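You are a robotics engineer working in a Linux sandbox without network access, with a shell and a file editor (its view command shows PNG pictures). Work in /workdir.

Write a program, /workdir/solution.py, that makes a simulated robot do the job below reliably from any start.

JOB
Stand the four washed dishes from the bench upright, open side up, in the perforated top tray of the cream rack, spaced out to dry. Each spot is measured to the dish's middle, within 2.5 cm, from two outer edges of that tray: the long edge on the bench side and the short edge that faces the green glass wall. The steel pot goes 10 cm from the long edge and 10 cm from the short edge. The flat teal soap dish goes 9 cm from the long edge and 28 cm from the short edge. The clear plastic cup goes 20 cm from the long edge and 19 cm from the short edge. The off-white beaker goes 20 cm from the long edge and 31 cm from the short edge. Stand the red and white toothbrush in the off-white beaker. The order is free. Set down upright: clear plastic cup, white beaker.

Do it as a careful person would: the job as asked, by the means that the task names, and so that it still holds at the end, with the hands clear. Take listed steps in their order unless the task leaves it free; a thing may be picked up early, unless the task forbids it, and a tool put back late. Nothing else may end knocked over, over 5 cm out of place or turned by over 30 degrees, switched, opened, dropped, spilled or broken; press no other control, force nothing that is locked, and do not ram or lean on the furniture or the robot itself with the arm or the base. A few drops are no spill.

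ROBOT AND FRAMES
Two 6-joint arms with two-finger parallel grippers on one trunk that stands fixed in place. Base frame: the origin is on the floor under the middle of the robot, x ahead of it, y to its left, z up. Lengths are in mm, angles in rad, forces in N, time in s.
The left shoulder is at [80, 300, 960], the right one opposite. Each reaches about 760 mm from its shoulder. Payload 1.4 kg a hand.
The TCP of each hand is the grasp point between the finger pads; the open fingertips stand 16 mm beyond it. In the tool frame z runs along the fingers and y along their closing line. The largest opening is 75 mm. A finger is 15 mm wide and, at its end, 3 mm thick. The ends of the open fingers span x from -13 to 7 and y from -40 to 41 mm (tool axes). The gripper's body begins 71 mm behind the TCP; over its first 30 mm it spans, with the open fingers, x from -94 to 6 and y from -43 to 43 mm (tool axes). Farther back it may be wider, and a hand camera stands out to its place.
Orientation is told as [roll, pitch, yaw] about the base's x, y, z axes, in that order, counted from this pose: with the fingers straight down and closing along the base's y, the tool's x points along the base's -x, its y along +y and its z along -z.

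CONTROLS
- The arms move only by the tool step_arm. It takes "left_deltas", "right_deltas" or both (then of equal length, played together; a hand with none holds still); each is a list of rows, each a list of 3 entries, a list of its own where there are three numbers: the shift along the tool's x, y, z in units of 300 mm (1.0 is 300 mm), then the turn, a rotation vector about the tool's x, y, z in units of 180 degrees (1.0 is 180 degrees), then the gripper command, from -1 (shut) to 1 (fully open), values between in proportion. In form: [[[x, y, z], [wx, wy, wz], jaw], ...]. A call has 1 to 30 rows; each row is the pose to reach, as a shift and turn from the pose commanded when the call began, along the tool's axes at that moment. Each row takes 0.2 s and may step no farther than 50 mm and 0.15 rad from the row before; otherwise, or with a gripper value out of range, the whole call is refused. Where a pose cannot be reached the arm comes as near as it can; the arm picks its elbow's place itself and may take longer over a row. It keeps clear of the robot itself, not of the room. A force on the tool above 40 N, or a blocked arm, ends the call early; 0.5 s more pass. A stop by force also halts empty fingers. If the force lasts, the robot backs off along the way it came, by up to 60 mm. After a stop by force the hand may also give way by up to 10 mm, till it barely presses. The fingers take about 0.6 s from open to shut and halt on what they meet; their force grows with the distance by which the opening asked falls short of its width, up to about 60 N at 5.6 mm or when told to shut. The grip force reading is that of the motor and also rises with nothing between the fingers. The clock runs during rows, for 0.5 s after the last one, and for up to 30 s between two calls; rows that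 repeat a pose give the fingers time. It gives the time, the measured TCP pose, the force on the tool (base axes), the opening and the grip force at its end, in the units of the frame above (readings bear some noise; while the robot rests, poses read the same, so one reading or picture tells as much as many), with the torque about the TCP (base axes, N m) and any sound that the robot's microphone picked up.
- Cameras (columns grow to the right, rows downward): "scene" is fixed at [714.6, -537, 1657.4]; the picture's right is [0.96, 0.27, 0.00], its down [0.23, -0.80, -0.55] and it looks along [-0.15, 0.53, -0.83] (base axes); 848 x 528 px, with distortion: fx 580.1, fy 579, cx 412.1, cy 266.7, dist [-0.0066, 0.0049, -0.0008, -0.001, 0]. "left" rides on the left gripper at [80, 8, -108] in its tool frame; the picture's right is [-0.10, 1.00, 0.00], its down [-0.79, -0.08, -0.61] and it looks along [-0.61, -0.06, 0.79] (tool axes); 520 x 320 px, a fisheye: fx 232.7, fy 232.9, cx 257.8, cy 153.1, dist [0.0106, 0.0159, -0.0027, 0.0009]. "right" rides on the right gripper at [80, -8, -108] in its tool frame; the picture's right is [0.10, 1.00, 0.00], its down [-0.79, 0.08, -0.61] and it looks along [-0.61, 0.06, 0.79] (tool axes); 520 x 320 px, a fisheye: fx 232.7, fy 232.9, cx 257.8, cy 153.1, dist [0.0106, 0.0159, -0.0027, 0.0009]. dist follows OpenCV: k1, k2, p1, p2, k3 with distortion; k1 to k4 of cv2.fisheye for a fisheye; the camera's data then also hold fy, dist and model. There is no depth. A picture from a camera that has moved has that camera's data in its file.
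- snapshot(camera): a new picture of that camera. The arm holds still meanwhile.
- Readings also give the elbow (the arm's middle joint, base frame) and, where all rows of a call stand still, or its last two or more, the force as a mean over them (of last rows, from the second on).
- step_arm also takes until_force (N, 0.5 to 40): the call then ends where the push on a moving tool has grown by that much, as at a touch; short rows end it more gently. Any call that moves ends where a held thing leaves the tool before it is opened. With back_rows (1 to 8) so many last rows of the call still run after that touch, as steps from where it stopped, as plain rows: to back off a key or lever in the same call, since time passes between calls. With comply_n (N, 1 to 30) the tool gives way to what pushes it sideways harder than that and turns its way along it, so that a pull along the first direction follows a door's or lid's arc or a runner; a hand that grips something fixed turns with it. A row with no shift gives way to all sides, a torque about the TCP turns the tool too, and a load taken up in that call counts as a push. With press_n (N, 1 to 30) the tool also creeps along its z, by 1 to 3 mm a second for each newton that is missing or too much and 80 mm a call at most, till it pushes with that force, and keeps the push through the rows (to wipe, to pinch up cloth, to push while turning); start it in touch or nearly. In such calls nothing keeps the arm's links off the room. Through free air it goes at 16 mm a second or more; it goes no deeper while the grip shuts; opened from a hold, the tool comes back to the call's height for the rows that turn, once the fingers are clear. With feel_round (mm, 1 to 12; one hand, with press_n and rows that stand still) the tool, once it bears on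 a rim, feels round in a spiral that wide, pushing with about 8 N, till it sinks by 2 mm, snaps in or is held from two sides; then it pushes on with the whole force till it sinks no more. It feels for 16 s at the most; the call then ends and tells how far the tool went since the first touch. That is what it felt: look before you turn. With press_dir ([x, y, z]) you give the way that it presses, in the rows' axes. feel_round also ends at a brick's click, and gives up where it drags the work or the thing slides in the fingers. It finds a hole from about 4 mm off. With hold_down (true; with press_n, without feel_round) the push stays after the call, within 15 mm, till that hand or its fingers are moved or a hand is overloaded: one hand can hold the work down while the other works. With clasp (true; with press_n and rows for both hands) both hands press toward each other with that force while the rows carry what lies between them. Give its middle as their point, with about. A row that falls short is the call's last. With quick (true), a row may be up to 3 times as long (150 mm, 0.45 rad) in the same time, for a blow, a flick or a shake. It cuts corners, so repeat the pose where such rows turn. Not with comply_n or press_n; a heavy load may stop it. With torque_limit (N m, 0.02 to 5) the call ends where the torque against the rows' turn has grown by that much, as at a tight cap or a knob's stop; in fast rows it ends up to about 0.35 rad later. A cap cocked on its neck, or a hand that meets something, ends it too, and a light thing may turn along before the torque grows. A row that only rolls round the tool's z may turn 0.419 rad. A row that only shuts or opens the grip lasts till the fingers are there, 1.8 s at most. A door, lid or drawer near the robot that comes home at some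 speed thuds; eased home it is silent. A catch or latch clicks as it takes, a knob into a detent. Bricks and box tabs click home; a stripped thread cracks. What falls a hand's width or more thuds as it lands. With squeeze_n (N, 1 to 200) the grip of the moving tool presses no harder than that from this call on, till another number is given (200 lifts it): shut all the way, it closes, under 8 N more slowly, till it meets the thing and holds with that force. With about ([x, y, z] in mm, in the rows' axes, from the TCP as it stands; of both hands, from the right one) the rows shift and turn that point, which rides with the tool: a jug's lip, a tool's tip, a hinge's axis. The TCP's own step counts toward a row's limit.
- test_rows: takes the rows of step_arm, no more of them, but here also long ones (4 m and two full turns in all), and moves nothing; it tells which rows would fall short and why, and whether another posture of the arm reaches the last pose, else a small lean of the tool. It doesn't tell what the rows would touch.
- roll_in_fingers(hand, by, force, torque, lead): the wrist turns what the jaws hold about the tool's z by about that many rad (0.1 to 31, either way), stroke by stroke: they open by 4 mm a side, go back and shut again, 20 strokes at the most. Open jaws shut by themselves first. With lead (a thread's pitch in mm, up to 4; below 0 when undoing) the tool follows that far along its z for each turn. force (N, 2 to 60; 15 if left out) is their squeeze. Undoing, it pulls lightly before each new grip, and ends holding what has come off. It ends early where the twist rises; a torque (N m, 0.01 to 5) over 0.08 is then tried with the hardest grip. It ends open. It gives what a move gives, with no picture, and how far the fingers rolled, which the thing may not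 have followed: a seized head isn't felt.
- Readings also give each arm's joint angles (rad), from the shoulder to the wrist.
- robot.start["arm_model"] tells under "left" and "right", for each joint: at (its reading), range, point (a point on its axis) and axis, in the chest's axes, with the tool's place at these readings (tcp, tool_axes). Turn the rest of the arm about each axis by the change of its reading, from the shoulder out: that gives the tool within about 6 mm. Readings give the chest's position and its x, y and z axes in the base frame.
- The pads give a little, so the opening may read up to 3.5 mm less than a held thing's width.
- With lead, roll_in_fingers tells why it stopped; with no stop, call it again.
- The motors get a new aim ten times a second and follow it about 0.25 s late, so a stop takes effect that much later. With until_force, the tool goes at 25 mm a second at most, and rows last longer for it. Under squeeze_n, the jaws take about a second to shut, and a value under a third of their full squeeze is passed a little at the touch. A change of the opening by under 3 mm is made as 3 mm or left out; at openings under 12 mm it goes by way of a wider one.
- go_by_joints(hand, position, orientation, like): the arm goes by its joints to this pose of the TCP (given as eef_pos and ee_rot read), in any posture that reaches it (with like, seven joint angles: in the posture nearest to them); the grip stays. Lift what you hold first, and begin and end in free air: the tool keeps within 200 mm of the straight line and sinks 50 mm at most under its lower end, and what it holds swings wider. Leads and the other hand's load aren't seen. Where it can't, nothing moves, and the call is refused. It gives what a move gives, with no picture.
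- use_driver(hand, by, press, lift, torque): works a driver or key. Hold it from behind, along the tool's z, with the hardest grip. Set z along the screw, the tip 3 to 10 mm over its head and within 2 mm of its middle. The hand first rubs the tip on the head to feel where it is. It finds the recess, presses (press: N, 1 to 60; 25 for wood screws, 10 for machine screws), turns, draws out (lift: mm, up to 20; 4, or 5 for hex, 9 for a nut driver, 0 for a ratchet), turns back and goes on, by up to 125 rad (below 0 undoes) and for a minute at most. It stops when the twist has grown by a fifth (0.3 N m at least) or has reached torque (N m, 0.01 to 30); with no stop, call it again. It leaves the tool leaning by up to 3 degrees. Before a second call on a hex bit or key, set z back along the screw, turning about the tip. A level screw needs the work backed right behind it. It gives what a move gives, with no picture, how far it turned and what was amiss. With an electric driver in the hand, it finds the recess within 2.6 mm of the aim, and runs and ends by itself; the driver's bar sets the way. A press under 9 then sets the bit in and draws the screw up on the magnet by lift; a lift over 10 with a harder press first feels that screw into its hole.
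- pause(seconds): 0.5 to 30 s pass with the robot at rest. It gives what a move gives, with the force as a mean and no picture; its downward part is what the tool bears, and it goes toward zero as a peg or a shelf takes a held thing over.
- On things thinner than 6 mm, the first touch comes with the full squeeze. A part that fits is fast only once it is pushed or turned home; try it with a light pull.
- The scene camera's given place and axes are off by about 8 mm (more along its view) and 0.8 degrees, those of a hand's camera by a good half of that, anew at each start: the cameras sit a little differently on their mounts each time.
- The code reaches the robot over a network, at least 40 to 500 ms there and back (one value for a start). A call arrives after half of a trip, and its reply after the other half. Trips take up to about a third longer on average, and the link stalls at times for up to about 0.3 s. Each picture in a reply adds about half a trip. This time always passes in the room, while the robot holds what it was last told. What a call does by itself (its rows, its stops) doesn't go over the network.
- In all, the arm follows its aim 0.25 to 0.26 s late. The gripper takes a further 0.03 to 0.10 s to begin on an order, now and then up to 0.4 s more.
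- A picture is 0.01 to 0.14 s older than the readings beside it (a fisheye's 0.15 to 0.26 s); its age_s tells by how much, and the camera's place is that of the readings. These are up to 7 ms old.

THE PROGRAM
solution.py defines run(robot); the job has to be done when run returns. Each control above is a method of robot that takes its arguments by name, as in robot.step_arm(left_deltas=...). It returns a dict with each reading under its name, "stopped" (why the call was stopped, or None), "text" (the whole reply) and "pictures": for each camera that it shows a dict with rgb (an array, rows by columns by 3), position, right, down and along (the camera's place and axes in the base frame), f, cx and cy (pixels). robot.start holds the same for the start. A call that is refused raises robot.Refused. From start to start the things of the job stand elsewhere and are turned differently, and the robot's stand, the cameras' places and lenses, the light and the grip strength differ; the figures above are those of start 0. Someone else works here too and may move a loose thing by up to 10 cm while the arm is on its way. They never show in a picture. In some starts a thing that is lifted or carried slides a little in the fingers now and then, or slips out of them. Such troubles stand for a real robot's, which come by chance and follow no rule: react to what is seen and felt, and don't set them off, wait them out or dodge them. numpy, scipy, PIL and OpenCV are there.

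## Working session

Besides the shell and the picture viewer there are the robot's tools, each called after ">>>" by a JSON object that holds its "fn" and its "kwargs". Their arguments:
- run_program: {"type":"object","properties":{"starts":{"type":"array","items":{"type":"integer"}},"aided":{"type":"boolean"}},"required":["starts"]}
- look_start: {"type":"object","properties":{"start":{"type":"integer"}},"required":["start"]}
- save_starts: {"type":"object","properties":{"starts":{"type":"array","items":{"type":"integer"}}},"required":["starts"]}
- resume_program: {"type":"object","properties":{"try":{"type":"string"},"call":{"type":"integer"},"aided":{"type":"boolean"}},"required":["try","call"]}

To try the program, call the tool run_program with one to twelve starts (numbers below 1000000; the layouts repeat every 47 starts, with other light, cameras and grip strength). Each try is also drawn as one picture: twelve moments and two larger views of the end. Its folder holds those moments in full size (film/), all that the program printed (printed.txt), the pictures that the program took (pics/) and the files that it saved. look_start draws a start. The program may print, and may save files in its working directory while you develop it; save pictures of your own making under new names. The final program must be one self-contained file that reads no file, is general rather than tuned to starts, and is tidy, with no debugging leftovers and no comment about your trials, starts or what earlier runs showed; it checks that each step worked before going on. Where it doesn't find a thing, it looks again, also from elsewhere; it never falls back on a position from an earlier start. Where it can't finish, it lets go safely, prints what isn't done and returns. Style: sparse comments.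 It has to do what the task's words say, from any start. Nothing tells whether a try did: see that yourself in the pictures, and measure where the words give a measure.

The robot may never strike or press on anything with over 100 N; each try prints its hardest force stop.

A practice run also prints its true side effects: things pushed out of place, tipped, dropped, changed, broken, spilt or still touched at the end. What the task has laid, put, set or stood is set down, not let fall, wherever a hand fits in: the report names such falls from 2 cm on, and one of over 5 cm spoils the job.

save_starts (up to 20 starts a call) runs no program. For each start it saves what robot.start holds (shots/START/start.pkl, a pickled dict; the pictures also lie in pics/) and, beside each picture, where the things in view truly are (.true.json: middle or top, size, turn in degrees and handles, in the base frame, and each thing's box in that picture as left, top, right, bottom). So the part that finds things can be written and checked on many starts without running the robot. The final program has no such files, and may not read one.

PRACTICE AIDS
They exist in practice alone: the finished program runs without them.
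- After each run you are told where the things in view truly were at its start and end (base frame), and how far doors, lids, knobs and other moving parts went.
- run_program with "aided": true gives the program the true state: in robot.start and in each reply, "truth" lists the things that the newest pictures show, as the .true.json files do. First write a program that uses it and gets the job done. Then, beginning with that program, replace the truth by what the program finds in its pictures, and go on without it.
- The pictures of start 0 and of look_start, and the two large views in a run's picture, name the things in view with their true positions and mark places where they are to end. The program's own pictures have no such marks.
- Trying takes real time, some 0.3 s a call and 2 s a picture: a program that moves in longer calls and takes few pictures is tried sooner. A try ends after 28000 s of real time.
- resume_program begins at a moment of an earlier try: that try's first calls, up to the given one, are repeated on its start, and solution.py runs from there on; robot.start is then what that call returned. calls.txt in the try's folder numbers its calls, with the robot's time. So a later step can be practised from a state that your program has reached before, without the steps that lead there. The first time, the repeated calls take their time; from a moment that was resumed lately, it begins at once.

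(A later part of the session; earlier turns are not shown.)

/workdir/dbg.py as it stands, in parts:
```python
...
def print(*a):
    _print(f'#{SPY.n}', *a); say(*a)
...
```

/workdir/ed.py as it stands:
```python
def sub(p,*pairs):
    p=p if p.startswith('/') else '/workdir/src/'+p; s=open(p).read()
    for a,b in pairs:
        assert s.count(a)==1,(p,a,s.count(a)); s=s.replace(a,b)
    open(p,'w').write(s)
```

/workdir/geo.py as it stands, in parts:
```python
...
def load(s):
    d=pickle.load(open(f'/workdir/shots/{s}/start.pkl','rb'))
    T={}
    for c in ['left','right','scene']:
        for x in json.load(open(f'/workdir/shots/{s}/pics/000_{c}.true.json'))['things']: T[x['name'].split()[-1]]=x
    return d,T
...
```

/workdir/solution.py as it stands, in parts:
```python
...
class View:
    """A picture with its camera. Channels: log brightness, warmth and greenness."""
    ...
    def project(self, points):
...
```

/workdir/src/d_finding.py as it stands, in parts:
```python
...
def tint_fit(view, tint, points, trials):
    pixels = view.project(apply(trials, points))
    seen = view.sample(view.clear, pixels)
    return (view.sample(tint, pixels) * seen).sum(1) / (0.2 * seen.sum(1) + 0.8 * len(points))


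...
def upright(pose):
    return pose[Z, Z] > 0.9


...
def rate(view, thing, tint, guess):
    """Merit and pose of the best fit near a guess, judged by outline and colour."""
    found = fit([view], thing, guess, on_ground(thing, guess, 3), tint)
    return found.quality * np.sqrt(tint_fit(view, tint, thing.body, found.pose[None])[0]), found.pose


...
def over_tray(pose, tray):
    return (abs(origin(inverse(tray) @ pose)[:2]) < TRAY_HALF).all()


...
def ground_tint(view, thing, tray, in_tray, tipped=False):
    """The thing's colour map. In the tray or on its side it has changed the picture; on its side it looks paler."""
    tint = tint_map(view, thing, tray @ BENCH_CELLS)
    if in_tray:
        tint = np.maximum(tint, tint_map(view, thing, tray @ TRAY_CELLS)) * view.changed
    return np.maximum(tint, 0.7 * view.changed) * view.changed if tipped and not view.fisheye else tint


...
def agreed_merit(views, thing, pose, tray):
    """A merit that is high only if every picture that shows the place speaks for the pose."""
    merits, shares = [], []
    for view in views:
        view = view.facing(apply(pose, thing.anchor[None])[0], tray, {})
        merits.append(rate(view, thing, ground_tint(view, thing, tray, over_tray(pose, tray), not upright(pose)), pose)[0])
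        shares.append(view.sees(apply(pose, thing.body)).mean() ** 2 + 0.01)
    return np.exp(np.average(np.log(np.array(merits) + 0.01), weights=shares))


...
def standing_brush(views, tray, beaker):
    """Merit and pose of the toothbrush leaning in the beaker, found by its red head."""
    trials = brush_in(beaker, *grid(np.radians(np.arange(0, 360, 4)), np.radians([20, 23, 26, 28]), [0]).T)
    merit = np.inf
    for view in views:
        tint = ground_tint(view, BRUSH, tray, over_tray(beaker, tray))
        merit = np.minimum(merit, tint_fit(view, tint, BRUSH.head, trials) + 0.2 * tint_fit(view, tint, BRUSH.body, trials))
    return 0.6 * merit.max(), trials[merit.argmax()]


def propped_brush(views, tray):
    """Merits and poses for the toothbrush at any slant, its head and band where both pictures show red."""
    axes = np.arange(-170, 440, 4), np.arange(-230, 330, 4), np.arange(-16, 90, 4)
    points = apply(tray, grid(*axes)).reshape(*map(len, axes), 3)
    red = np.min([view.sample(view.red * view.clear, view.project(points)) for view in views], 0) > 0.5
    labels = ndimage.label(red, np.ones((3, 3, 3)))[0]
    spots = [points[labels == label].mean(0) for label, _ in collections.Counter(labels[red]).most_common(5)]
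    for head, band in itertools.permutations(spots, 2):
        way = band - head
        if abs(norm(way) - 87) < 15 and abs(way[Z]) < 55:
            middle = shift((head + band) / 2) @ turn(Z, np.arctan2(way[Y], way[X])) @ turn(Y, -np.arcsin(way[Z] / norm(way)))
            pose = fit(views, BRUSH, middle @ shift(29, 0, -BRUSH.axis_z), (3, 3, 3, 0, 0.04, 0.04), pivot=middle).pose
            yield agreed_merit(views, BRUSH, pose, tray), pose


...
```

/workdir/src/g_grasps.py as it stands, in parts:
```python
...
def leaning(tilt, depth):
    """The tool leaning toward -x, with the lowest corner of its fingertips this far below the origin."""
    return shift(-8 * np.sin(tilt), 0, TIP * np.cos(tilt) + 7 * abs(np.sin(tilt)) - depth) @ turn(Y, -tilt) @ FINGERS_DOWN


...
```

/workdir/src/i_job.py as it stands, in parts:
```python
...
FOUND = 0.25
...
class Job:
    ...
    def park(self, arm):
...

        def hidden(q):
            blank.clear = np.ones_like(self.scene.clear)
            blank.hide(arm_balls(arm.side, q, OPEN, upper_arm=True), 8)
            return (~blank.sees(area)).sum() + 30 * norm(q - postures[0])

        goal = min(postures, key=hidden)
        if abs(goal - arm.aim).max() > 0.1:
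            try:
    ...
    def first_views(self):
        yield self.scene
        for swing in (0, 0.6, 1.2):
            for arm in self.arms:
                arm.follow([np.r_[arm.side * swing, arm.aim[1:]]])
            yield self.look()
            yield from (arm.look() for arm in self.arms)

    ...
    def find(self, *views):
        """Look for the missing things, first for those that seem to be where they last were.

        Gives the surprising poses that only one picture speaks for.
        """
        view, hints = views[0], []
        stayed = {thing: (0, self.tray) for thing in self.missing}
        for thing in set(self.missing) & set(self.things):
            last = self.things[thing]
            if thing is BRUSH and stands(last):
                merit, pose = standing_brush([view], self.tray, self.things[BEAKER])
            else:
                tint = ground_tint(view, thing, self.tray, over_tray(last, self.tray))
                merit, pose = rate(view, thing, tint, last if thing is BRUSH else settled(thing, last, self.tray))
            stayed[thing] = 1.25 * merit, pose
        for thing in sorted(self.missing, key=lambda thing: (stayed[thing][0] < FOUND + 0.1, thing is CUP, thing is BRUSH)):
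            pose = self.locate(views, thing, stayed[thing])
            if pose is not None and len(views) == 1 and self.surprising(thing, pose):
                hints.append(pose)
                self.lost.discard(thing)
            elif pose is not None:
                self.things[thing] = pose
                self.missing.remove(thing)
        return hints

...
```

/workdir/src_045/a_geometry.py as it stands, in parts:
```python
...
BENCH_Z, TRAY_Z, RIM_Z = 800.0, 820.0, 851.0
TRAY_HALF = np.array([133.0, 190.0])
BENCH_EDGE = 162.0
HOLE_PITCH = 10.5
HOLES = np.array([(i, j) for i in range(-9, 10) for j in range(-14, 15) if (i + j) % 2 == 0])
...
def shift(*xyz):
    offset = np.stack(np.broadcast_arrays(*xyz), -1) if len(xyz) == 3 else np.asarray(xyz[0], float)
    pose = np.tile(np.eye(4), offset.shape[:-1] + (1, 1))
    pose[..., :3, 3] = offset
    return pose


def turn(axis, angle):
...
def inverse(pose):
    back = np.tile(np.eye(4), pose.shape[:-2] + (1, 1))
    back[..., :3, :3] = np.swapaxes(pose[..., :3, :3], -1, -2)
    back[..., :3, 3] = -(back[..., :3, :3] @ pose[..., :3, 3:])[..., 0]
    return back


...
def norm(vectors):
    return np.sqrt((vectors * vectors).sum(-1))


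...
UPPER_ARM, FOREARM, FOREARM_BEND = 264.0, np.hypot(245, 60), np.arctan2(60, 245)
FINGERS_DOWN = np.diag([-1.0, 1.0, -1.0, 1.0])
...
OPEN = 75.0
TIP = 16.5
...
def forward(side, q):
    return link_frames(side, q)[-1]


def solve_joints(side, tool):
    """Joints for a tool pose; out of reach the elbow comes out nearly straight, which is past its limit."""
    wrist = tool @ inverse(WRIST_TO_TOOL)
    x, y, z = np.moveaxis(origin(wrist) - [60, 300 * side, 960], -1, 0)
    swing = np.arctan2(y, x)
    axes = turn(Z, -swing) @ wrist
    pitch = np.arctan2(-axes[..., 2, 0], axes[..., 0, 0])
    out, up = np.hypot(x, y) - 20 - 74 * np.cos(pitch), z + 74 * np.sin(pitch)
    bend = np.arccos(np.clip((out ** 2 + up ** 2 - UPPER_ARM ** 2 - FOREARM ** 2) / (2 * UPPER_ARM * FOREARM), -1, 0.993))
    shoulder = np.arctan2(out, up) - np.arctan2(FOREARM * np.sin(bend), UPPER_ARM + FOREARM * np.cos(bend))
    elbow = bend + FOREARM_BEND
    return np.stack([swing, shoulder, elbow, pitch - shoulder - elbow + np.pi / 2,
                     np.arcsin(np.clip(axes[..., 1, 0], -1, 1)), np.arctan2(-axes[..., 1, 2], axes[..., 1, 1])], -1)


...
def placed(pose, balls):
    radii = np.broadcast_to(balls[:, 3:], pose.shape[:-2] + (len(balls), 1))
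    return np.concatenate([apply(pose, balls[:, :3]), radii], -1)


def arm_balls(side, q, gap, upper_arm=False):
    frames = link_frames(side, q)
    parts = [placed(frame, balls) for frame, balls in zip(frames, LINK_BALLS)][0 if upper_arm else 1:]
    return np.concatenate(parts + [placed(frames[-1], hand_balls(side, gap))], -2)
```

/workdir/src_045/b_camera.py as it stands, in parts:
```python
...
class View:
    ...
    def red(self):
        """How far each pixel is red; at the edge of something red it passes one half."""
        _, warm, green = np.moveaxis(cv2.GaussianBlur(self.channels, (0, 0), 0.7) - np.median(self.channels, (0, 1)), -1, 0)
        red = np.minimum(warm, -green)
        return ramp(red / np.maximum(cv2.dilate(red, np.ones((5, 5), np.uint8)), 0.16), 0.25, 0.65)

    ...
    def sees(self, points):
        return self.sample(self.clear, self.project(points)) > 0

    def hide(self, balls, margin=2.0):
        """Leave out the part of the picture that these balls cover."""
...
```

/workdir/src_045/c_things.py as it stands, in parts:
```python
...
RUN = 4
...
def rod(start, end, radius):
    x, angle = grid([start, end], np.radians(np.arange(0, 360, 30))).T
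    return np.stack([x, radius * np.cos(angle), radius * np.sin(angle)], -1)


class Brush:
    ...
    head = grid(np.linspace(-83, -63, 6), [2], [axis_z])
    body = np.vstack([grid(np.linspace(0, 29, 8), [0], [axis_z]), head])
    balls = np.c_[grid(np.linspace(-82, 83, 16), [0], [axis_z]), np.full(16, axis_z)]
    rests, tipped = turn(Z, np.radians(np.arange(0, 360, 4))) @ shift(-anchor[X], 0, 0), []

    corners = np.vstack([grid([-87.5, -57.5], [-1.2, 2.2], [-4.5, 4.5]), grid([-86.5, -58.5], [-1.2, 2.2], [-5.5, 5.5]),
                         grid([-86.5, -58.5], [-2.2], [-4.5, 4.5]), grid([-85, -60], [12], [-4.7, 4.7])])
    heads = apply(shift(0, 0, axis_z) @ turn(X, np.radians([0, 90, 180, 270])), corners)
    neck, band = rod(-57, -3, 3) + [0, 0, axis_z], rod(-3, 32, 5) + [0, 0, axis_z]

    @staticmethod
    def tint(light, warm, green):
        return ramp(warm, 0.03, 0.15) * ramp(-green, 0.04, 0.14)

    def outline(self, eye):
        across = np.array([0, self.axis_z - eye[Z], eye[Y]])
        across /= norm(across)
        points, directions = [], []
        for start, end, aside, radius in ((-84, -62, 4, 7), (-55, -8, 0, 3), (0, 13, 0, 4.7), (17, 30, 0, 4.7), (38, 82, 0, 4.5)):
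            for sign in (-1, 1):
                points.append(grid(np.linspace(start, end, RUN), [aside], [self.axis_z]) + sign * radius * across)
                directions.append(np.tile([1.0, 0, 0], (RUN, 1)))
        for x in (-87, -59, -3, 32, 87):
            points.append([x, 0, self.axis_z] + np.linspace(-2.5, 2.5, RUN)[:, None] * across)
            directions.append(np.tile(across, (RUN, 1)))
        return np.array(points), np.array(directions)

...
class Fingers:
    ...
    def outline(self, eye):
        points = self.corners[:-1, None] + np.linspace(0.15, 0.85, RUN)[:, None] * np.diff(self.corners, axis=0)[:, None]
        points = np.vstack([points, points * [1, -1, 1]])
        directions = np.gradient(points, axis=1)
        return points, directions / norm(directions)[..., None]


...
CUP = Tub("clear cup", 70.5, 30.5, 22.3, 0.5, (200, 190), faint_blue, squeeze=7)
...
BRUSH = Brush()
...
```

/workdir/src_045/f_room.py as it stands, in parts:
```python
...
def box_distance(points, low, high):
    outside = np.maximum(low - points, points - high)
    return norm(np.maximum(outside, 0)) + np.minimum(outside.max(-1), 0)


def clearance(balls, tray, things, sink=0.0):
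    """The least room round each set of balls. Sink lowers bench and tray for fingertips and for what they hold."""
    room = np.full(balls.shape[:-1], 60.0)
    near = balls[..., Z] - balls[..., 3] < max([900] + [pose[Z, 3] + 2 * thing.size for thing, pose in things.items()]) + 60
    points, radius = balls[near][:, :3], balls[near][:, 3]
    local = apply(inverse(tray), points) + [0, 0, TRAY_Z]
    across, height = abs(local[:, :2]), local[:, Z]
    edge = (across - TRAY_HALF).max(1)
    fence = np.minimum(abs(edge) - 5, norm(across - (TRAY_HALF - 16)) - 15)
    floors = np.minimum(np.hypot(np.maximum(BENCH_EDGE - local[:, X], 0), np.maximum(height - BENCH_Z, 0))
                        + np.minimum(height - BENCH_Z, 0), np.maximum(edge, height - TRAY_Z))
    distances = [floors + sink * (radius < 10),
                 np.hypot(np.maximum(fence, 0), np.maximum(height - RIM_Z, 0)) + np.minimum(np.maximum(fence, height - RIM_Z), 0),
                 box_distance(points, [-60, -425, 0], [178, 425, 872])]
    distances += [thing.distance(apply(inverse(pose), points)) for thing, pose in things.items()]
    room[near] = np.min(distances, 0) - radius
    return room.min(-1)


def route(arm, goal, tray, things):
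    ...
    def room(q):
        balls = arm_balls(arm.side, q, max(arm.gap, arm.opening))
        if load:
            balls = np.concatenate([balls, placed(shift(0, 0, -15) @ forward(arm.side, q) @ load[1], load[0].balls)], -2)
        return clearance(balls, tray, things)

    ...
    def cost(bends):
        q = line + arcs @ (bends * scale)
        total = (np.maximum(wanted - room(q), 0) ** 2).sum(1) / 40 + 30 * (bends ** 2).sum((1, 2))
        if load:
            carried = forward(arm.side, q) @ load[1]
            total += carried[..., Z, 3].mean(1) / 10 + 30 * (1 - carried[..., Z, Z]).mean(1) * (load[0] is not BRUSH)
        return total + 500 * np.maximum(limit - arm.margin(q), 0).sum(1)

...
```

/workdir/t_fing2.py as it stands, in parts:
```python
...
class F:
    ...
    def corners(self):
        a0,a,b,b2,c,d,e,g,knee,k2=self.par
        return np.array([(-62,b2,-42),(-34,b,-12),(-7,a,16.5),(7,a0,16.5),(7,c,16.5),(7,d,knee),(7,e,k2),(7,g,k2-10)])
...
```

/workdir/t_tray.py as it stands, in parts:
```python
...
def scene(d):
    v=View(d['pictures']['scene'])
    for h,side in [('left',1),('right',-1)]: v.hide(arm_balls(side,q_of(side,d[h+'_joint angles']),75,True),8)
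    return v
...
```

```bash
cd /workdir && cp -r src src_047 && python3 - <<'E'
from ed import sub
sub('a_geometry.py',
 ("BENCH_EDGE = 162.0\n","BENCH_EDGE, GLASS_WALL = 162.0, -690.0  # along the tray's x and y\n"),
 ("""    bend = np.arccos(np.clip((out ** 2 + up ** 2 - UPPER_ARM ** 2 - FOREARM ** 2) / (2 * UPPER_ARM * FOREARM), -1, 0.993))
""","""    cosine = (out ** 2 + up ** 2 - UPPER_ARM ** 2 - FOREARM ** 2) / (2 * UPPER_ARM * FOREARM)
    bend = np.arccos(np.clip(cosine, -1, 0.993))
"""))
sub('b_camera.py',
 ("""        _, warm, green = np.moveaxis(cv2.GaussianBlur(self.channels, (0, 0), 0.7) - np.median(self.channels, (0, 1)), -1, 0)
        red = np.minimum(warm, -green)
""","""        colour = cv2.GaussianBlur(self.channels, (0, 0), 0.7) - np.median(self.channels, (0, 1))
        red = np.minimum(colour[..., 1], -colour[..., 2])
"""))
sub('c_things.py',
 ("""        for start, end, aside, radius in ((-84, -62, 4, 7), (-55, -8, 0, 3), (0, 13, 0, 4.7), (17, 30, 0, 4.7), (38, 82, 0, 4.5)):
""","""        for start, end, aside, radius in self.stretches:
"""),
 ("""    neck, band = rod(-57, -3, 3) + [0, 0, axis_z], rod(-3, 32, 5) + [0, 0, axis_z]
""","""    neck, band = rod(-57, -3, 3) + [0, 0, axis_z], rod(-3, 32, 5) + [0, 0, axis_z]
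    stretches = (-84, -62, 4, 7), (-55, -8, 0, 3), (0, 13, 0, 4.7), (17, 30, 0, 4.7), (38, 82, 0, 4.5)
"""),
 ("""        points = self.corners[:-1, None] + np.linspace(0.15, 0.85, RUN)[:, None] * np.diff(self.corners, axis=0)[:, None]
""","""        sides = np.diff(self.corners, axis=0)
        points = self.corners[:-1, None] + np.linspace(0.15, 0.85, RUN)[:, None] * sides[:, None]
"""))
sub('d_finding.py',
 ("""        merits.append(rate(view, thing, ground_tint(view, thing, tray, over_tray(pose, tray), not upright(pose)), pose)[0])
""","""        tint = ground_tint(view, thing, tray, over_tray(pose, tray), not upright(pose))
        merits.append(rate(view, thing, tint, pose)[0])
"""),
 ("""        merit = np.minimum(merit, tint_fit(view, tint, BRUSH.head, trials) + 0.2 * tint_fit(view, tint, BRUSH.body, trials))
""","""        head, body = (tint_fit(view, tint, points, trials) for points in (BRUSH.head, BRUSH.body))
        merit = np.minimum(merit, head + 0.2 * body)
"""),
 ("""            middle = shift((head + band) / 2) @ turn(Z, np.arctan2(way[Y], way[X])) @ turn(Y, -np.arcsin(way[Z] / norm(way)))
""","""            yaw, slant = np.arctan2(way[Y], way[X]), np.arcsin(way[Z] / norm(way))
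            middle = shift((head + band) / 2) @ turn(Z, yaw) @ turn(Y, -slant)
"""))
sub('f_room.py',
 ("""    near = balls[..., Z] - balls[..., 3] < max([900] + [pose[Z, 3] + 2 * thing.size for thing, pose in things.items()]) + 60
""","""    highest = max([900] + [pose[Z, 3] + 2 * thing.size for thing, pose in things.items()])
    near = balls[..., Z] - balls[..., 3] < highest + 60
"""),
 ("""    distances = [floors + sink * (radius < 10),
                 np.hypot(np.maximum(fence, 0), np.maximum(height - RIM_Z, 0)) + np.minimum(np.maximum(fence, height - RIM_Z), 0),
                 box_distance(points, [-60, -425, 0], [178, 425, 872])]
""","""    above = height - RIM_Z
    rim = np.hypot(np.maximum(fence, 0), np.maximum(above, 0)) + np.minimum(np.maximum(fence, above), 0)
    trunk = box_distance(points, [-60, -425, 0], [178, 425, 872])
    distances = [floors + sink * (radius < 10), rim, trunk]
"""),
 ("""            balls = np.concatenate([balls, placed(shift(0, 0, -15) @ forward(arm.side, q) @ load[1], load[0].balls)], -2)
""","""            carried = shift(0, 0, -15) @ forward(arm.side, q) @ load[1]
            balls = np.concatenate([balls, placed(carried, load[0].balls)], -2)
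"""))
sub('g_grasps.py',
 ("""    return shift(-8 * np.sin(tilt), 0, TIP * np.cos(tilt) + 7 * abs(np.sin(tilt)) - depth) @ turn(Y, -tilt) @ FINGERS_DOWN
""","""    height = TIP * np.cos(tilt) + 7 * abs(np.sin(tilt)) - depth
    return shift(-8 * np.sin(tilt), 0, height) @ turn(Y, -tilt) @ FINGERS_DOWN
"""))
sub('i_job.py',
 ("""        for thing in sorted(self.missing, key=lambda thing: (stayed[thing][0] < FOUND + 0.1, thing is CUP, thing is BRUSH)):
""","""        order = {thing: (stayed[thing][0] < FOUND + 0.1, thing is CUP, thing is BRUSH) for thing in self.missing}
        for thing in sorted(order, key=order.get):
"""),
 ("for swing in (0, 0.6, 1.2):","for swing in (0, 0.3, 0.6):"),
 ("""        def hidden(q):
            blank.clear = np.ones_like(self.scene.clear)
            blank.hide(arm_balls(arm.side, q, OPEN, upper_arm=True), 8)
            return (~blank.sees(area)).sum() + 30 * norm(q - postures[0])

        goal = min(postures, key=hidden)
""","""        def cost(q):
            balls = arm_balls(arm.side, q, OPEN, upper_arm=True)
            blank.clear = np.ones_like(self.scene.clear)
            hidden = (~blank.hide(balls, 8).sees(area)).sum()
            to_wall = (placed(inverse(self.tray), balls) @ [0, 1, 0, -1]).min() - GLASS_WALL
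            return hidden + 30 * norm(q - postures[0]) + 100 * max(60 - to_wall, 0)

        goal = min(postures, key=cost)
"""))
E
python3 build.py && python3 - <<'E'
src=open('/workdir/solution.py').read()
print([(i+1,len(l)) for i,l in enumerate(src.split('\n')) if len(l)>120])
import solution
E
diff <(cat src_047/*.py) <(cat src/*.py) | grep -c '^[<>]'
```

```text
[]
55
```

```bash
cd /workdir && cp -r src src_048 && cp solution.py sol_048.py && md5sum solution.py && tail -15 solution.py
```

```text
c78a9b3f91ed69952d16528d05260ed8  solution.py
                if not plan:
                    return
                self.fetch(plan)
            except Setback as setback:
                print(setback)


def run(robot):
    job = Job(robot)
    try:
        job.work()
    except Setback as setback:
        print(setback)
    undone = [thing.name for thing in THINGS if not job.in_place(thing, 23)]
    print("Not in place: " + ", ".join(undone) if undone else "Everything is in place.")
```

>>> {"fn": "run_program", "kwargs": {"starts": [8001,8050,8099,8148,8197,8246,8295,8344,8393,8442]}}

```text
start 8001: the program ran to its end; ended at 337 s after 196 calls; force stops 0; side effects: none; picture: runs/048_start8001/film.png
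truly, at the start (base frame, mm): steel pot middle [728.0, -260.0, 826.0], turned -90.0 degrees; top rack tray top [440.0, -50.0, 820.0], turned -90.0 degrees; soap dish middle [773.0, 286.0, 808.0], turned -90.0 degrees; clear dosing cup middle [697.0, -110.0, 835.0], turned -90.0 degrees; white beaker middle [627.0, 85.0, 843.0], turned 12.0 degrees; old toothbrush middle [715.0, -47.0, 805.0], turned -90.0 degrees
truly, at the end (base frame, mm): steel pot middle [475.0, -144.0, 846.0], turned -57.0 degrees; top rack tray top [440.0, -50.0, 820.0], turned -90.0 degrees; soap dish middle [484.0, 35.0, 828.0], turned -90.0 degrees; clear dosing cup middle [371.0, -51.0, 855.0], turned -91.0 degrees; white beaker middle [381.0, 73.0, 863.0], turned 7.0 degrees; old toothbrush middle [362.0, 84.0, 904.0], turned -119.0 degrees
truly, parts that move: green bench drawer slides from 0 (shut) to 330 (open) mm: 0 at the start, 0 to 0 on the way, 0 at the end; yellow bench drawer slides from 0 (shut) to 330 (open) mm: 0 at the start, 0 to 0 on the way, 0 at the end
Everything is in place.

start 8050: the program ran to its end; ended at 420 s after 197 calls; force stops 0; side effects: none; picture: runs/048_start8050/film.png
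truly, at the start (base frame, mm): steel pot middle [678.0, -260.0, 826.0], turned -90.0 degrees; top rack tray top [390.0, -50.0, 820.0], turned -90.0 degrees; soap dish middle [784.0, 208.0, 808.0], turned -90.0 degrees; clear dosing cup middle [647.0, -110.0, 835.0], turned -90.0 degrees; white beaker middle [679.0, 45.0, 843.0], turned 147.0 degrees; old toothbrush middle [665.0, -47.0, 805.0], turned -90.0 degrees; yellow bench drawer middle [754.0, -347.0, 669.0], slid to 0.0 (shut 0.0, open 330.0); green bench drawer middle [754.0, 200.0, 669.0], slid to 0.0 (shut 0.0, open 330.0)
truly, at the end (base frame, mm): steel pot middle [427.0, -137.0, 846.0], turned -29.0 degrees; top rack tray top [390.0, -50.0, 820.0], turned -90.0 degrees; soap dish middle [438.0, 38.0, 828.0], turned -89.0 degrees; clear dosing cup middle [324.0, -51.0, 855.0], turned -90.0 degrees; white beaker middle [332.0, 73.0, 863.0], turned -64.0 degrees; old toothbrush middle [348.0, 55.0, 902.0], turned 89.0 degrees
truly, parts that move: yellow bench drawer slides from 0 (shut) to 330 (open) mm: 0 at the start, 0 to 0 on the way, 0 at the end; green bench drawer slides from 0 (shut) to 330 (open) mm: 0 at the start, 0 to 0 on the way, 0 at the end; frosted sliding door slides from 0 (shut) to 650 (open) mm: 650 at the start, 650 to 650 on the way, 650 at the end
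the beaker has been moved
Everything is in place.

start 8099: the program ran to its end; ended at 362 s after 188 calls; force stops 0; side effects: none; picture: runs/048_start8099/film.png
truly, at the start (base frame, mm): steel pot middle [678.0, -260.0, 826.0], turned -90.0 degrees; top rack tray top [390.0, -50.0, 820.0], turned -90.0 degrees; soap dish middle [729.0, 230.0, 808.0], turned -90.0 degrees; clear dosing cup middle [647.0, -110.0, 835.0], turned -90.0 degrees; white beaker middle [679.0, 83.0, 843.0], turned 147.0 degrees; old toothbrush middle [665.0, -47.0, 805.0], turned -90.0 degrees; yellow bench drawer middle [754.0, -347.0, 669.0], slid to 0.0 (shut 0.0, open 330.0); green bench drawer middle [754.0, 200.0, 669.0], slid to 0.0 (shut 0.0, open 330.0)
truly, at the end (base frame, mm): steel pot middle [424.0, -141.0, 846.0], turned -54.0 degrees; top rack tray top [390.0, -50.0, 820.0], turned -90.0 degrees; soap dish middle [437.0, 39.0, 828.0], turned -89.0 degrees; clear dosing cup middle [321.0, -50.0, 855.0], turned -99.0 degrees; white beaker middle [333.0, 66.0, 863.0], turned 77.0 degrees; old toothbrush middle [341.0, 43.0, 902.0], turned 84.0 degrees
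truly, parts that move: yellow bench drawer slides from 0 (shut) to 330 (open) mm: 0 at the start, 0 to 0 on the way, 0 at the end; green bench drawer slides from 0 (shut) to 330 (open) mm: 0 at the start, 0 to 0 on the way, 0 at the end; frosted sliding door slides from 0 (shut) to 650 (open) mm: 650 at the start, 650 to 650 on the way, 650 at the end
Everything is in place.

start 8148: the program ran to its end; ended at 346 s after 195 calls; force stops 0; side effects: none; picture: runs/048_start8148/film.png
truly, at the start (base frame, mm): steel pot middle [728.0, -210.0, 826.0], turned -90.0 degrees; top rack tray top [440.0, 0.0, 820.0], turned -90.0 degrees; soap dish middle [754.0, 308.0, 808.0], turned -90.0 degrees; clear dosing cup middle [697.0, -60.0, 835.0], turned -90.0 degrees; white beaker middle [759.0, 120.0, 843.0], turned -127.0 degrees; old toothbrush middle [715.0, 3.0, 805.0], turned -90.0 degrees
truly, at the end (base frame, mm): steel pot middle [477.0, -90.0, 846.0], turned -48.0 degrees; top rack tray top [440.0, 0.0, 820.0], turned -90.0 degrees; soap dish middle [486.0, 89.0, 828.0], turned -90.0 degrees; clear dosing cup middle [373.0, -3.0, 855.0], turned -85.0 degrees; white beaker middle [383.0, 121.0, 863.0], turned -169.0 degrees; old toothbrush middle [393.0, 103.0, 904.0], turned 19.0 degrees; frosted sliding door middle [111.0, -727.0, 1021.0], slid to 650.0 (shut 0.0, open 650.0)
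truly, parts that move: frosted sliding door slides from 0 (shut) to 650 (open) mm: 650 at the start, 650 to 650 on the way, 650 at the end; green bench drawer slides from 0 (shut) to 330 (open) mm: 0 at the start, 0 to 0 on the way, 0 at the end; yellow bench drawer slides from 0 (shut) to 330 (open) mm: 0 at the start, 0 to 0 on the way, 0 at the end
Everything is in place.

start 8197: the program ran to its end; ended at 314 s after 199 calls; force stops 0; side effects: none; picture: runs/048_start8197/film.png
truly, at the start (base frame, mm): steel pot middle [678.0, -260.0, 826.0], turned -90.0 degrees; top rack tray top [390.0, -50.0, 820.0], turned -90.0 degrees; soap dish middle [621.0, 280.0, 808.0], turned -90.0 degrees; clear dosing cup middle [647.0, -110.0, 835.0], turned -90.0 degrees; white beaker middle [689.0, 64.0, 843.0], turned -93.0 degrees; old toothbrush middle [665.0, -47.0, 805.0], turned -90.0 degrees; yellow bench drawer middle [754.0, -347.0, 669.0], slid to 0.0 (shut 0.0, open 330.0); green bench drawer middle [754.0, 200.0, 669.0], slid to 0.0 (shut 0.0, open 330.0)
truly, at the end (base frame, mm): steel pot middle [429.0, -139.0, 846.0], turned -48.0 degrees; top rack tray top [390.0, -50.0, 820.0], turned -90.0 degrees; soap dish middle [437.0, 37.0, 828.0], turned -90.0 degrees; clear dosing cup middle [326.0, -51.0, 855.0], turned -50.0 degrees; white beaker middle [329.0, 64.0, 863.0], turned -142.0 degrees; old toothbrush middle [315.0, 48.0, 904.0], turned -43.0 degrees
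truly, parts that move: yellow bench drawer slides from 0 (shut) to 330 (open) mm: 0 at the start, 0 to 0 on the way, 0 at the end; green bench drawer slides from 0 (shut) to 330 (open) mm: 0 at the start, 0 to 0 on the way, 0 at the end; frosted sliding door slides from 0 (shut) to 650 (open) mm: 650 at the start, 650 to 650 on the way, 650 at the end
the toothbrush has been moved
Everything is in place.

start 8246: the program ran to its end; ended at 339 s after 191 calls; force stops 0; side effects: none; picture: runs/048_start8246/film.png
truly, at the start (base frame, mm): steel pot middle [678.0, -260.0, 826.0], turned -90.0 degrees; top rack tray top [390.0, -50.0, 820.0], turned -90.0 degrees; soap dish middle [586.0, 135.0, 808.0], turned -90.0 degrees; clear dosing cup middle [647.0, -110.0, 835.0], turned -90.0 degrees; white beaker middle [720.0, 35.0, 843.0], turned 39.0 degrees; old toothbrush middle [665.0, -47.0, 805.0], turned -90.0 degrees; yellow bench drawer middle [754.0, -347.0, 669.0], slid to 0.0 (shut 0.0, open 330.0); green bench drawer middle [754.0, 200.0, 669.0], slid to 0.0 (shut 0.0, open 330.0)
truly, at the end (base frame, mm): steel pot middle [429.0, -139.0, 846.0], turned -31.0 degrees; top rack tray top [390.0, -50.0, 820.0], turned -90.0 degrees; soap dish middle [436.0, 41.0, 828.0], turned -39.0 degrees; clear dosing cup middle [324.0, -50.0, 855.0], turned -90.0 degrees; white beaker middle [332.0, 68.0, 863.0], turned -21.0 degrees; old toothbrush middle [350.0, 54.0, 903.0], turned 81.0 degrees
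truly, parts that move: yellow bench drawer slides from 0 (shut) to 330 (open) mm: 0 at the start, 0 to 0 on the way, 0 at the end; green bench drawer slides from 0 (shut) to 330 (open) mm: 0 at the start, 0 to 0 on the way, 0 at the end; frosted sliding door slides from 0 (shut) to 650 (open) mm: 650 at the start, 650 to 650 on the way, 650 at the end
Everything is in place.

start 8295: the program ran to its end; ended at 338 s after 207 calls; force stops 0; side effects: none; picture: runs/048_start8295/film.png
truly, at the start (base frame, mm): steel pot middle [678.0, -310.0, 826.0], turned -90.0 degrees; top rack tray top [390.0, -100.0, 820.0], turned -90.0 degrees; soap dish middle [642.0, 242.0, 808.0], turned -90.0 degrees; clear dosing cup middle [647.0, -160.0, 835.0], turned -90.0 degrees; white beaker middle [595.0, 66.0, 843.0], turned 180.0 degrees; old toothbrush middle [665.0, -97.0, 805.0], turned -90.0 degrees; yellow bench drawer middle [754.0, -397.0, 669.0], slid to 0.0 (shut 0.0, open 330.0); green bench drawer middle [754.0, 150.0, 669.0], slid to 0.0 (shut 0.0, open 330.0)
truly, at the end (base frame, mm): steel pot middle [427.0, -188.0, 846.0], turned -35.0 degrees; top rack tray top [390.0, -100.0, 820.0], turned -90.0 degrees; soap dish middle [436.0, -14.0, 828.0], turned -89.0 degrees; clear dosing cup middle [328.0, -96.0, 855.0], turned -90.0 degrees; white beaker middle [332.0, 18.0, 863.0], turned 64.0 degrees; old toothbrush middle [353.0, 18.0, 904.0], turned 95.0 degrees
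truly, parts that move: yellow bench drawer slides from 0 (shut) to 330 (open) mm: 0 at the start, 0 to 0 on the way, 0 at the end; green bench drawer slides from 0 (shut) to 330 (open) mm: 0 at the start, 0 to 0 on the way, 0 at the end
the beaker has been moved
Everything is in place.

start 8344: the program ran to its end; ended at 343 s after 195 calls; force stops 0; side effects: none; picture: runs/048_start8344/film.png
truly, at the start (base frame, mm): steel pot middle [678.0, -310.0, 826.0], turned -90.0 degrees; top rack tray top [390.0, -100.0, 820.0], turned -90.0 degrees; soap dish middle [679.0, 130.0, 808.0], turned -90.0 degrees; clear dosing cup middle [647.0, -160.0, 835.0], turned -90.0 degrees; white beaker middle [596.0, -33.0, 843.0], turned 32.0 degrees; old toothbrush middle [665.0, -97.0, 805.0], turned -90.0 degrees; yellow bench drawer middle [754.0, -397.0, 669.0], slid to 0.0 (shut 0.0, open 330.0); green bench drawer middle [754.0, 150.0, 669.0], slid to 0.0 (shut 0.0, open 330.0)
truly, at the end (base frame, mm): steel pot middle [429.0, -189.0, 846.0], turned -40.0 degrees; top rack tray top [390.0, -100.0, 820.0], turned -90.0 degrees; soap dish middle [436.0, -14.0, 828.0], turned -92.0 degrees; clear dosing cup middle [327.0, -97.0, 855.0], turned -90.0 degrees; white beaker middle [325.0, 24.0, 863.0], turned 33.0 degrees; old toothbrush middle [310.0, 37.0, 904.0], turned -146.0 degrees
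truly, parts that move: yellow bench drawer slides from 0 (shut) to 330 (open) mm: 0 at the start, 0 to 0 on the way, 0 at the end; green bench drawer slides from 0 (shut) to 330 (open) mm: 0 at the start, 0 to 0 on the way, 0 at the end
Everything is in place.

start 8393: the program ran to its end; ended at 329 s after 198 calls; force stops 0; side effects: none; picture: runs/048_start8393/film.png
truly, at the start (base frame, mm): steel pot middle [678.0, -260.0, 826.0], turned -90.0 degrees; top rack tray top [390.0, -50.0, 820.0], turned -90.0 degrees; soap dish middle [604.0, 115.0, 808.0], turned -90.0 degrees; clear dosing cup middle [647.0, -110.0, 835.0], turned -90.0 degrees; white beaker middle [697.0, 59.0, 843.0], turned 164.0 degrees; old toothbrush middle [665.0, -47.0, 805.0], turned -90.0 degrees; yellow bench drawer middle [754.0, -347.0, 669.0], slid to 0.0 (shut 0.0, open 330.0); green bench drawer middle [754.0, 200.0, 669.0], slid to 0.0 (shut 0.0, open 330.0)
truly, at the end (base frame, mm): steel pot middle [429.0, -144.0, 846.0], turned -52.0 degrees; top rack tray top [390.0, -50.0, 820.0], turned -90.0 degrees; soap dish middle [436.0, 42.0, 828.0], turned -43.0 degrees; clear dosing cup middle [325.0, -48.0, 855.0], turned -98.0 degrees; white beaker middle [326.0, 69.0, 863.0], turned 134.0 degrees; old toothbrush middle [307.0, 80.0, 904.0], turned -119.0 degrees; frosted sliding door middle [61.0, -777.0, 1021.0], slid to 650.0 (shut 0.0, open 650.0)
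truly, parts that move: yellow bench drawer slides from 0 (shut) to 330 (open) mm: 0 at the start, 0 to 0 on the way, 0 at the end; green bench drawer slides from 0 (shut) to 330 (open) mm: 0 at the start, 0 to 0 on the way, 0 at the end; frosted sliding door slides from 0 (shut) to 650 (open) mm: 650 at the start, 650 to 650 on the way, 650 at the end
Everything is in place.

start 8442: the program ran to its end; ended at 308 s after 190 calls; force stops 0; side effects: none; picture: runs/048_start8442/film.png
truly, at the start (base frame, mm): steel pot middle [678.0, -210.0, 826.0], turned -90.0 degrees; top rack tray top [390.0, 0.0, 820.0], turned -90.0 degrees; soap dish middle [594.0, 333.0, 808.0], turned -90.0 degrees; clear dosing cup middle [647.0, -60.0, 835.0], turned -90.0 degrees; white beaker middle [704.0, 159.0, 843.0], turned 174.0 degrees; old toothbrush middle [665.0, 3.0, 805.0], turned -90.0 degrees; yellow bench drawer middle [754.0, -297.0, 669.0], slid to 0.0 (shut 0.0, open 330.0); green bench drawer middle [754.0, 250.0, 669.0], slid to 0.0 (shut 0.0, open 330.0)
truly, at the end (base frame, mm): steel pot middle [429.0, -90.0, 846.0], turned -71.0 degrees; top rack tray top [390.0, 0.0, 820.0], turned -90.0 degrees; soap dish middle [434.0, 87.0, 828.0], turned -89.0 degrees; clear dosing cup middle [323.0, -1.0, 855.0], turned -70.0 degrees; white beaker middle [328.0, 119.0, 863.0], turned 95.0 degrees; old toothbrush middle [338.0, 100.0, 905.0], turned -155.0 degrees
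truly, parts that move: yellow bench drawer slides from 0 (shut) to 330 (open) mm: 0 at the start, 0 to 0 on the way, 0 at the end; green bench drawer slides from 0 (shut) to 330 (open) mm: 0 at the start, 0 to 0 on the way, 0 at the end
Everything is in place.
```

```bash
cd /workdir && md5sum solution.py && cat > judge.py <<'E'
import numpy as np
SPOT=dict(pot=(100,100),dish=(90,280),cup=(200,190),beaker=(200,310))
def judge(s,tray,yaw,pot,dish,cup,beaker,brush):
    a=np.radians(yaw+90); R=np.array([[np.cos(a),-np.sin(a)],[np.sin(a),np.cos(a)]]); out=[]; worst=0
    for k,p in zip(SPOT,(pot,dish,cup,beaker)):
        x,y=(np.array(p[:2])-tray)@R; d=np.array([133-x,y+190]); e=np.hypot(*(d-SPOT[k])); worst=max(worst,e)
        out.append(f'{k} {d[0]:.0f}/{d[1]:.0f} ({e:.0f})')
    print(s,' '.join(out),f'| worst {worst:.0f} | brush {np.hypot(*(np.array(brush[:2])-beaker[:2])):.0f} off beaker, z {brush[2]}')
E
python3 - <<'E'
from judge import judge
judge(8001,(440,-50),-90,(475,-144),(484,35),(371,-51),(381,73),(362,84,904))
judge(8050,(390,-50),-90,(427,-137),(438,38),(324,-51),(332,73),(348,55,902))
judge(8099,(390,-50),-90,(424,-141),(437,39),(321,-50),(333,66),(341,43,902))
judge(8148,(440,0),-90,(477,-90),(486,89),(373,-3),(383,121),(393,103,904))
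judge(8197,(390,-50),-90,(429,-139),(437,37),(326,-51),(329,64),(315,48,904))
judge(8246,(390,-50),-90,(429,-139),(436,41),(324,-50),(332,68),(350,54,903))
judge(8295,(390,-100),-90,(427,-188),(436,-14),(328,-96),(332,18),(353,18,904))
judge(8344,(390,-100),-90,(429,-189),(436,-14),(327,-97),(325,24),(310,37,904))
judge(8393,(390,-50),-90,(429,-144),(436,42),(325,-48),(326,69),(307,80,904))
judge(8442,(390,0),-90,(429,-90),(434,87),(323,-1),(328,119),(338,100,905))
E
cat > ends.py <<'E'
import sys,glob,json,cv2,numpy as np
tiles=[]
for r in sorted(glob.glob(f'runs/{sys.argv[1]}_start*')):
    f=sorted(glob.glob(r+'/pics/*_scene.png'))[-1]; im=cv2.imread(f)
    import solution as S
    j=json.load(open(f[:-3]+'json')); j['rgb']=im[...,::-1]
    try:
        v=S.View(j); c=v.project(np.array([[410.,0,860]]))[0]
    except Exception as e:
        c=np.array([300,260]); print(e,list(j))
    x=int(np.clip(c[0]-130,0,im.shape[1]-260)); y=int(np.clip(c[1]-130,0,im.shape[0]-260))
    t=cv2.resize(im[y:y+260,x:x+260],(390,390),interpolation=cv2.INTER_CUBIC)
    cv2.putText(t,r.split('start')[1],(5,20),0,.7,(0,255,255),2); tiles.append(t)
while len(tiles)%4: tiles.append(0*tiles[0])
cv2.imwrite('v/ends.png',np.vstack([np.hstack(tiles[i:i+4]) for i in range(0,len(tiles),4)]))
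E
python3 ends.py 048
```

```text
c78a9b3f91ed69952d16528d05260ed8  solution.py
8001 pot 98/96 (4) dish 89/275 (5) cup 202/189 (2) beaker 192/313 (9) | worst 9 | brush 22 off beaker, z 904
8050 pot 96/103 (5) dish 85/278 (5) cup 199/189 (1) beaker 191/313 (9) | worst 9 | brush 24 off beaker, z 902
8099 pot 99/99 (1) dish 86/279 (4) cup 202/190 (2) beaker 190/306 (11) | worst 11 | brush 24 off beaker, z 902
8148 pot 96/100 (4) dish 87/279 (3) cup 200/187 (3) beaker 190/311 (10) | worst 10 | brush 21 off beaker, z 904
8197 pot 94/101 (6) dish 86/277 (5) cup 197/189 (3) beaker 194/304 (8) | worst 8 | brush 21 off beaker, z 904
8246 pot 94/101 (6) dish 87/281 (3) cup 199/190 (1) beaker 191/308 (9) | worst 9 | brush 23 off beaker, z 903
8295 pot 96/102 (4) dish 87/276 (5) cup 195/194 (6) beaker 191/308 (9) | worst 9 | brush 21 off beaker, z 904
8344 pot 94/101 (6) dish 87/276 (5) cup 196/193 (5) beaker 198/314 (4) | worst 6 | brush 20 off beaker, z 904
8393 pot 94/96 (7) dish 87/282 (4) cup 198/192 (3) beaker 197/309 (3) | worst 7 | brush 22 off beaker, z 904
8442 pot 94/100 (6) dish 89/277 (3) cup 200/189 (1) beaker 195/309 (5) | worst 6 | brush 21 off beaker, z 905
```

View /workdir/v/ends.png

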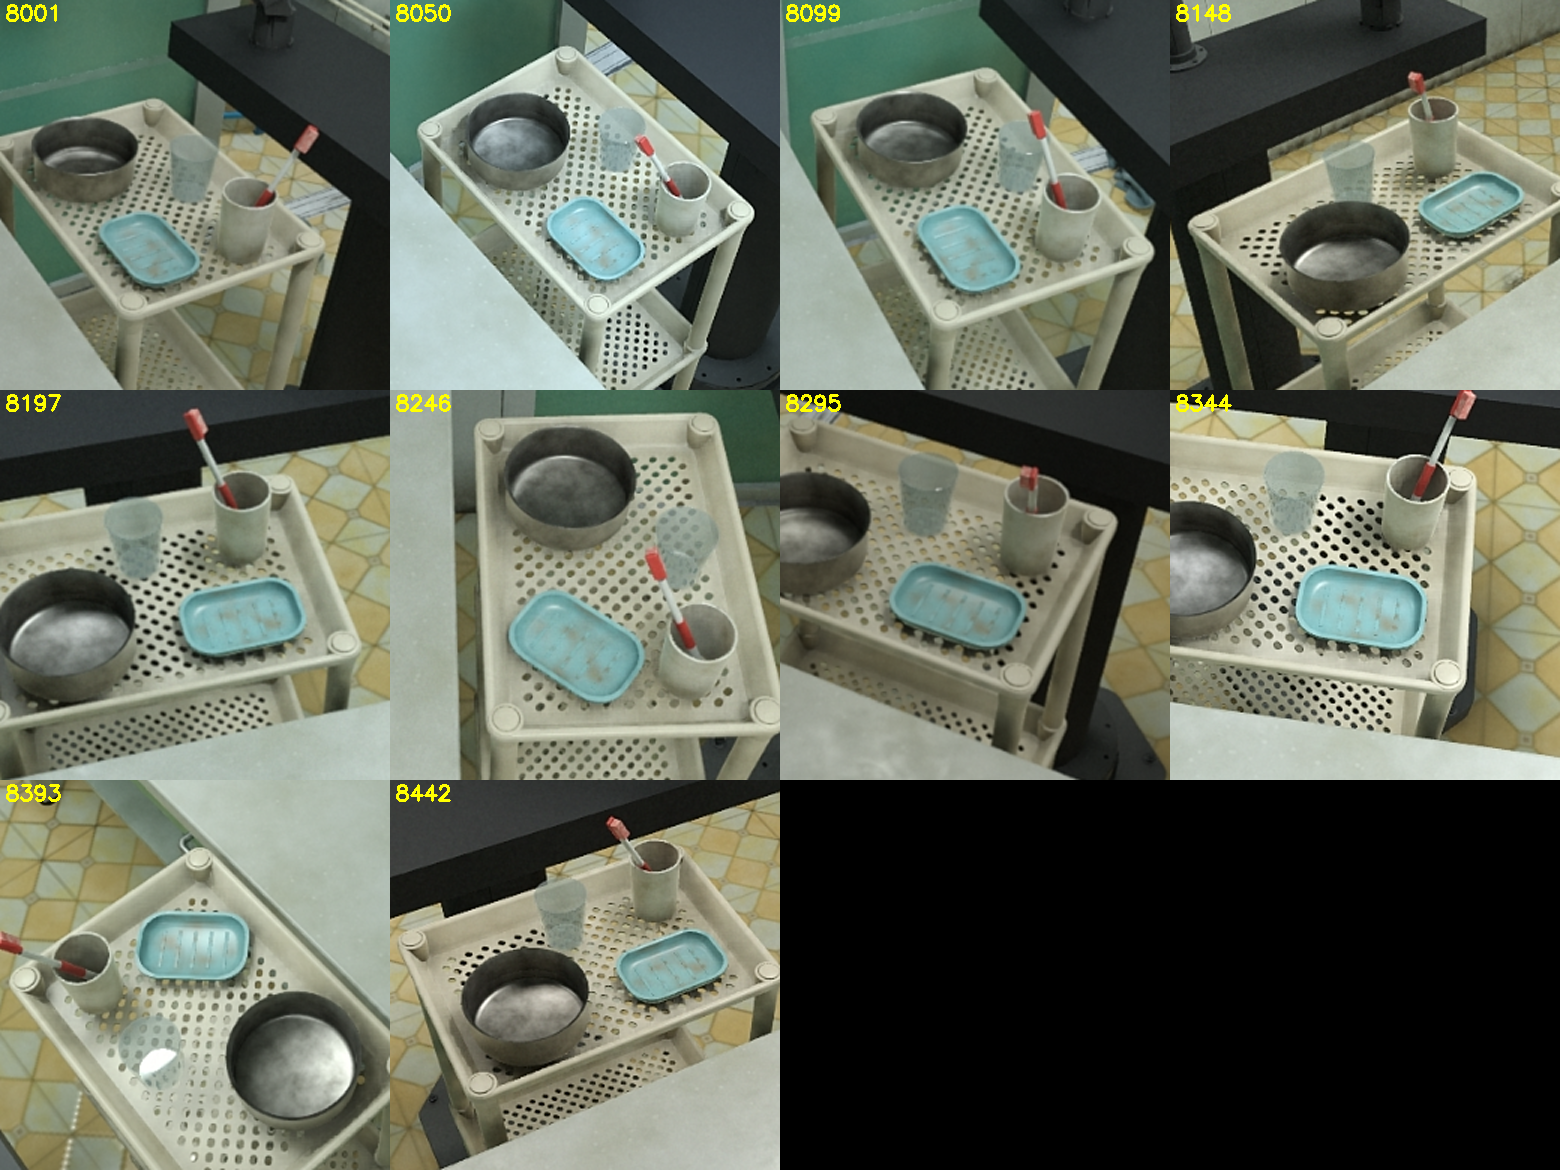

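```bash
cd /workdir && python3 - <<'E'
import json,glob,collections
g=collections.defaultdict(list)
for s in range(47):
    t=[t for t in json.load(open(f'shots/{s}/pics/000_scene.true.json'))['things'] if 'tray' in t['name']][0]
    g[(tuple(t['top'][:2]),t['yaw'])].append(s)
for k,v in g.items(): print(k,v,[47*200+s for s in v][:6])
E
ls runs | grep -E 'start9[0-9]{3}$'; ls shots | grep -E '^9[0-9]{3}$'
```

```text
((390.0, -50.0), -90.0) [0, 3, 4, 5, 7, 9, 10, 13, 14, 15, 16, 18, 19, 20, 21, 27, 35, 37, 38, 39] [9400, 9403, 9404, 9405, 9407, 9409]
((390.0, 50.0), -90.0) [1, 2, 12, 22, 28, 31, 32, 40, 43, 46] [9401, 9402, 9412, 9422, 9428, 9431]
((440.0, -50.0), -90.0) [6, 11] [9406, 9411]
((453.0, 99.0), -45.0) [8, 30, 36, 42, 45] [9408, 9430, 9436, 9442, 9445]
((440.0, 0.0), -90.0) [17, 24] [9417, 9424]
((390.0, -100.0), -90.0) [23, 25, 33, 41] [9423, 9425, 9433, 9441]
((390.0, 0.0), -90.0) [26, 29, 44] [9426, 9429, 9444]
((453.0, -170.0), -135.0) [34] [9434]
```

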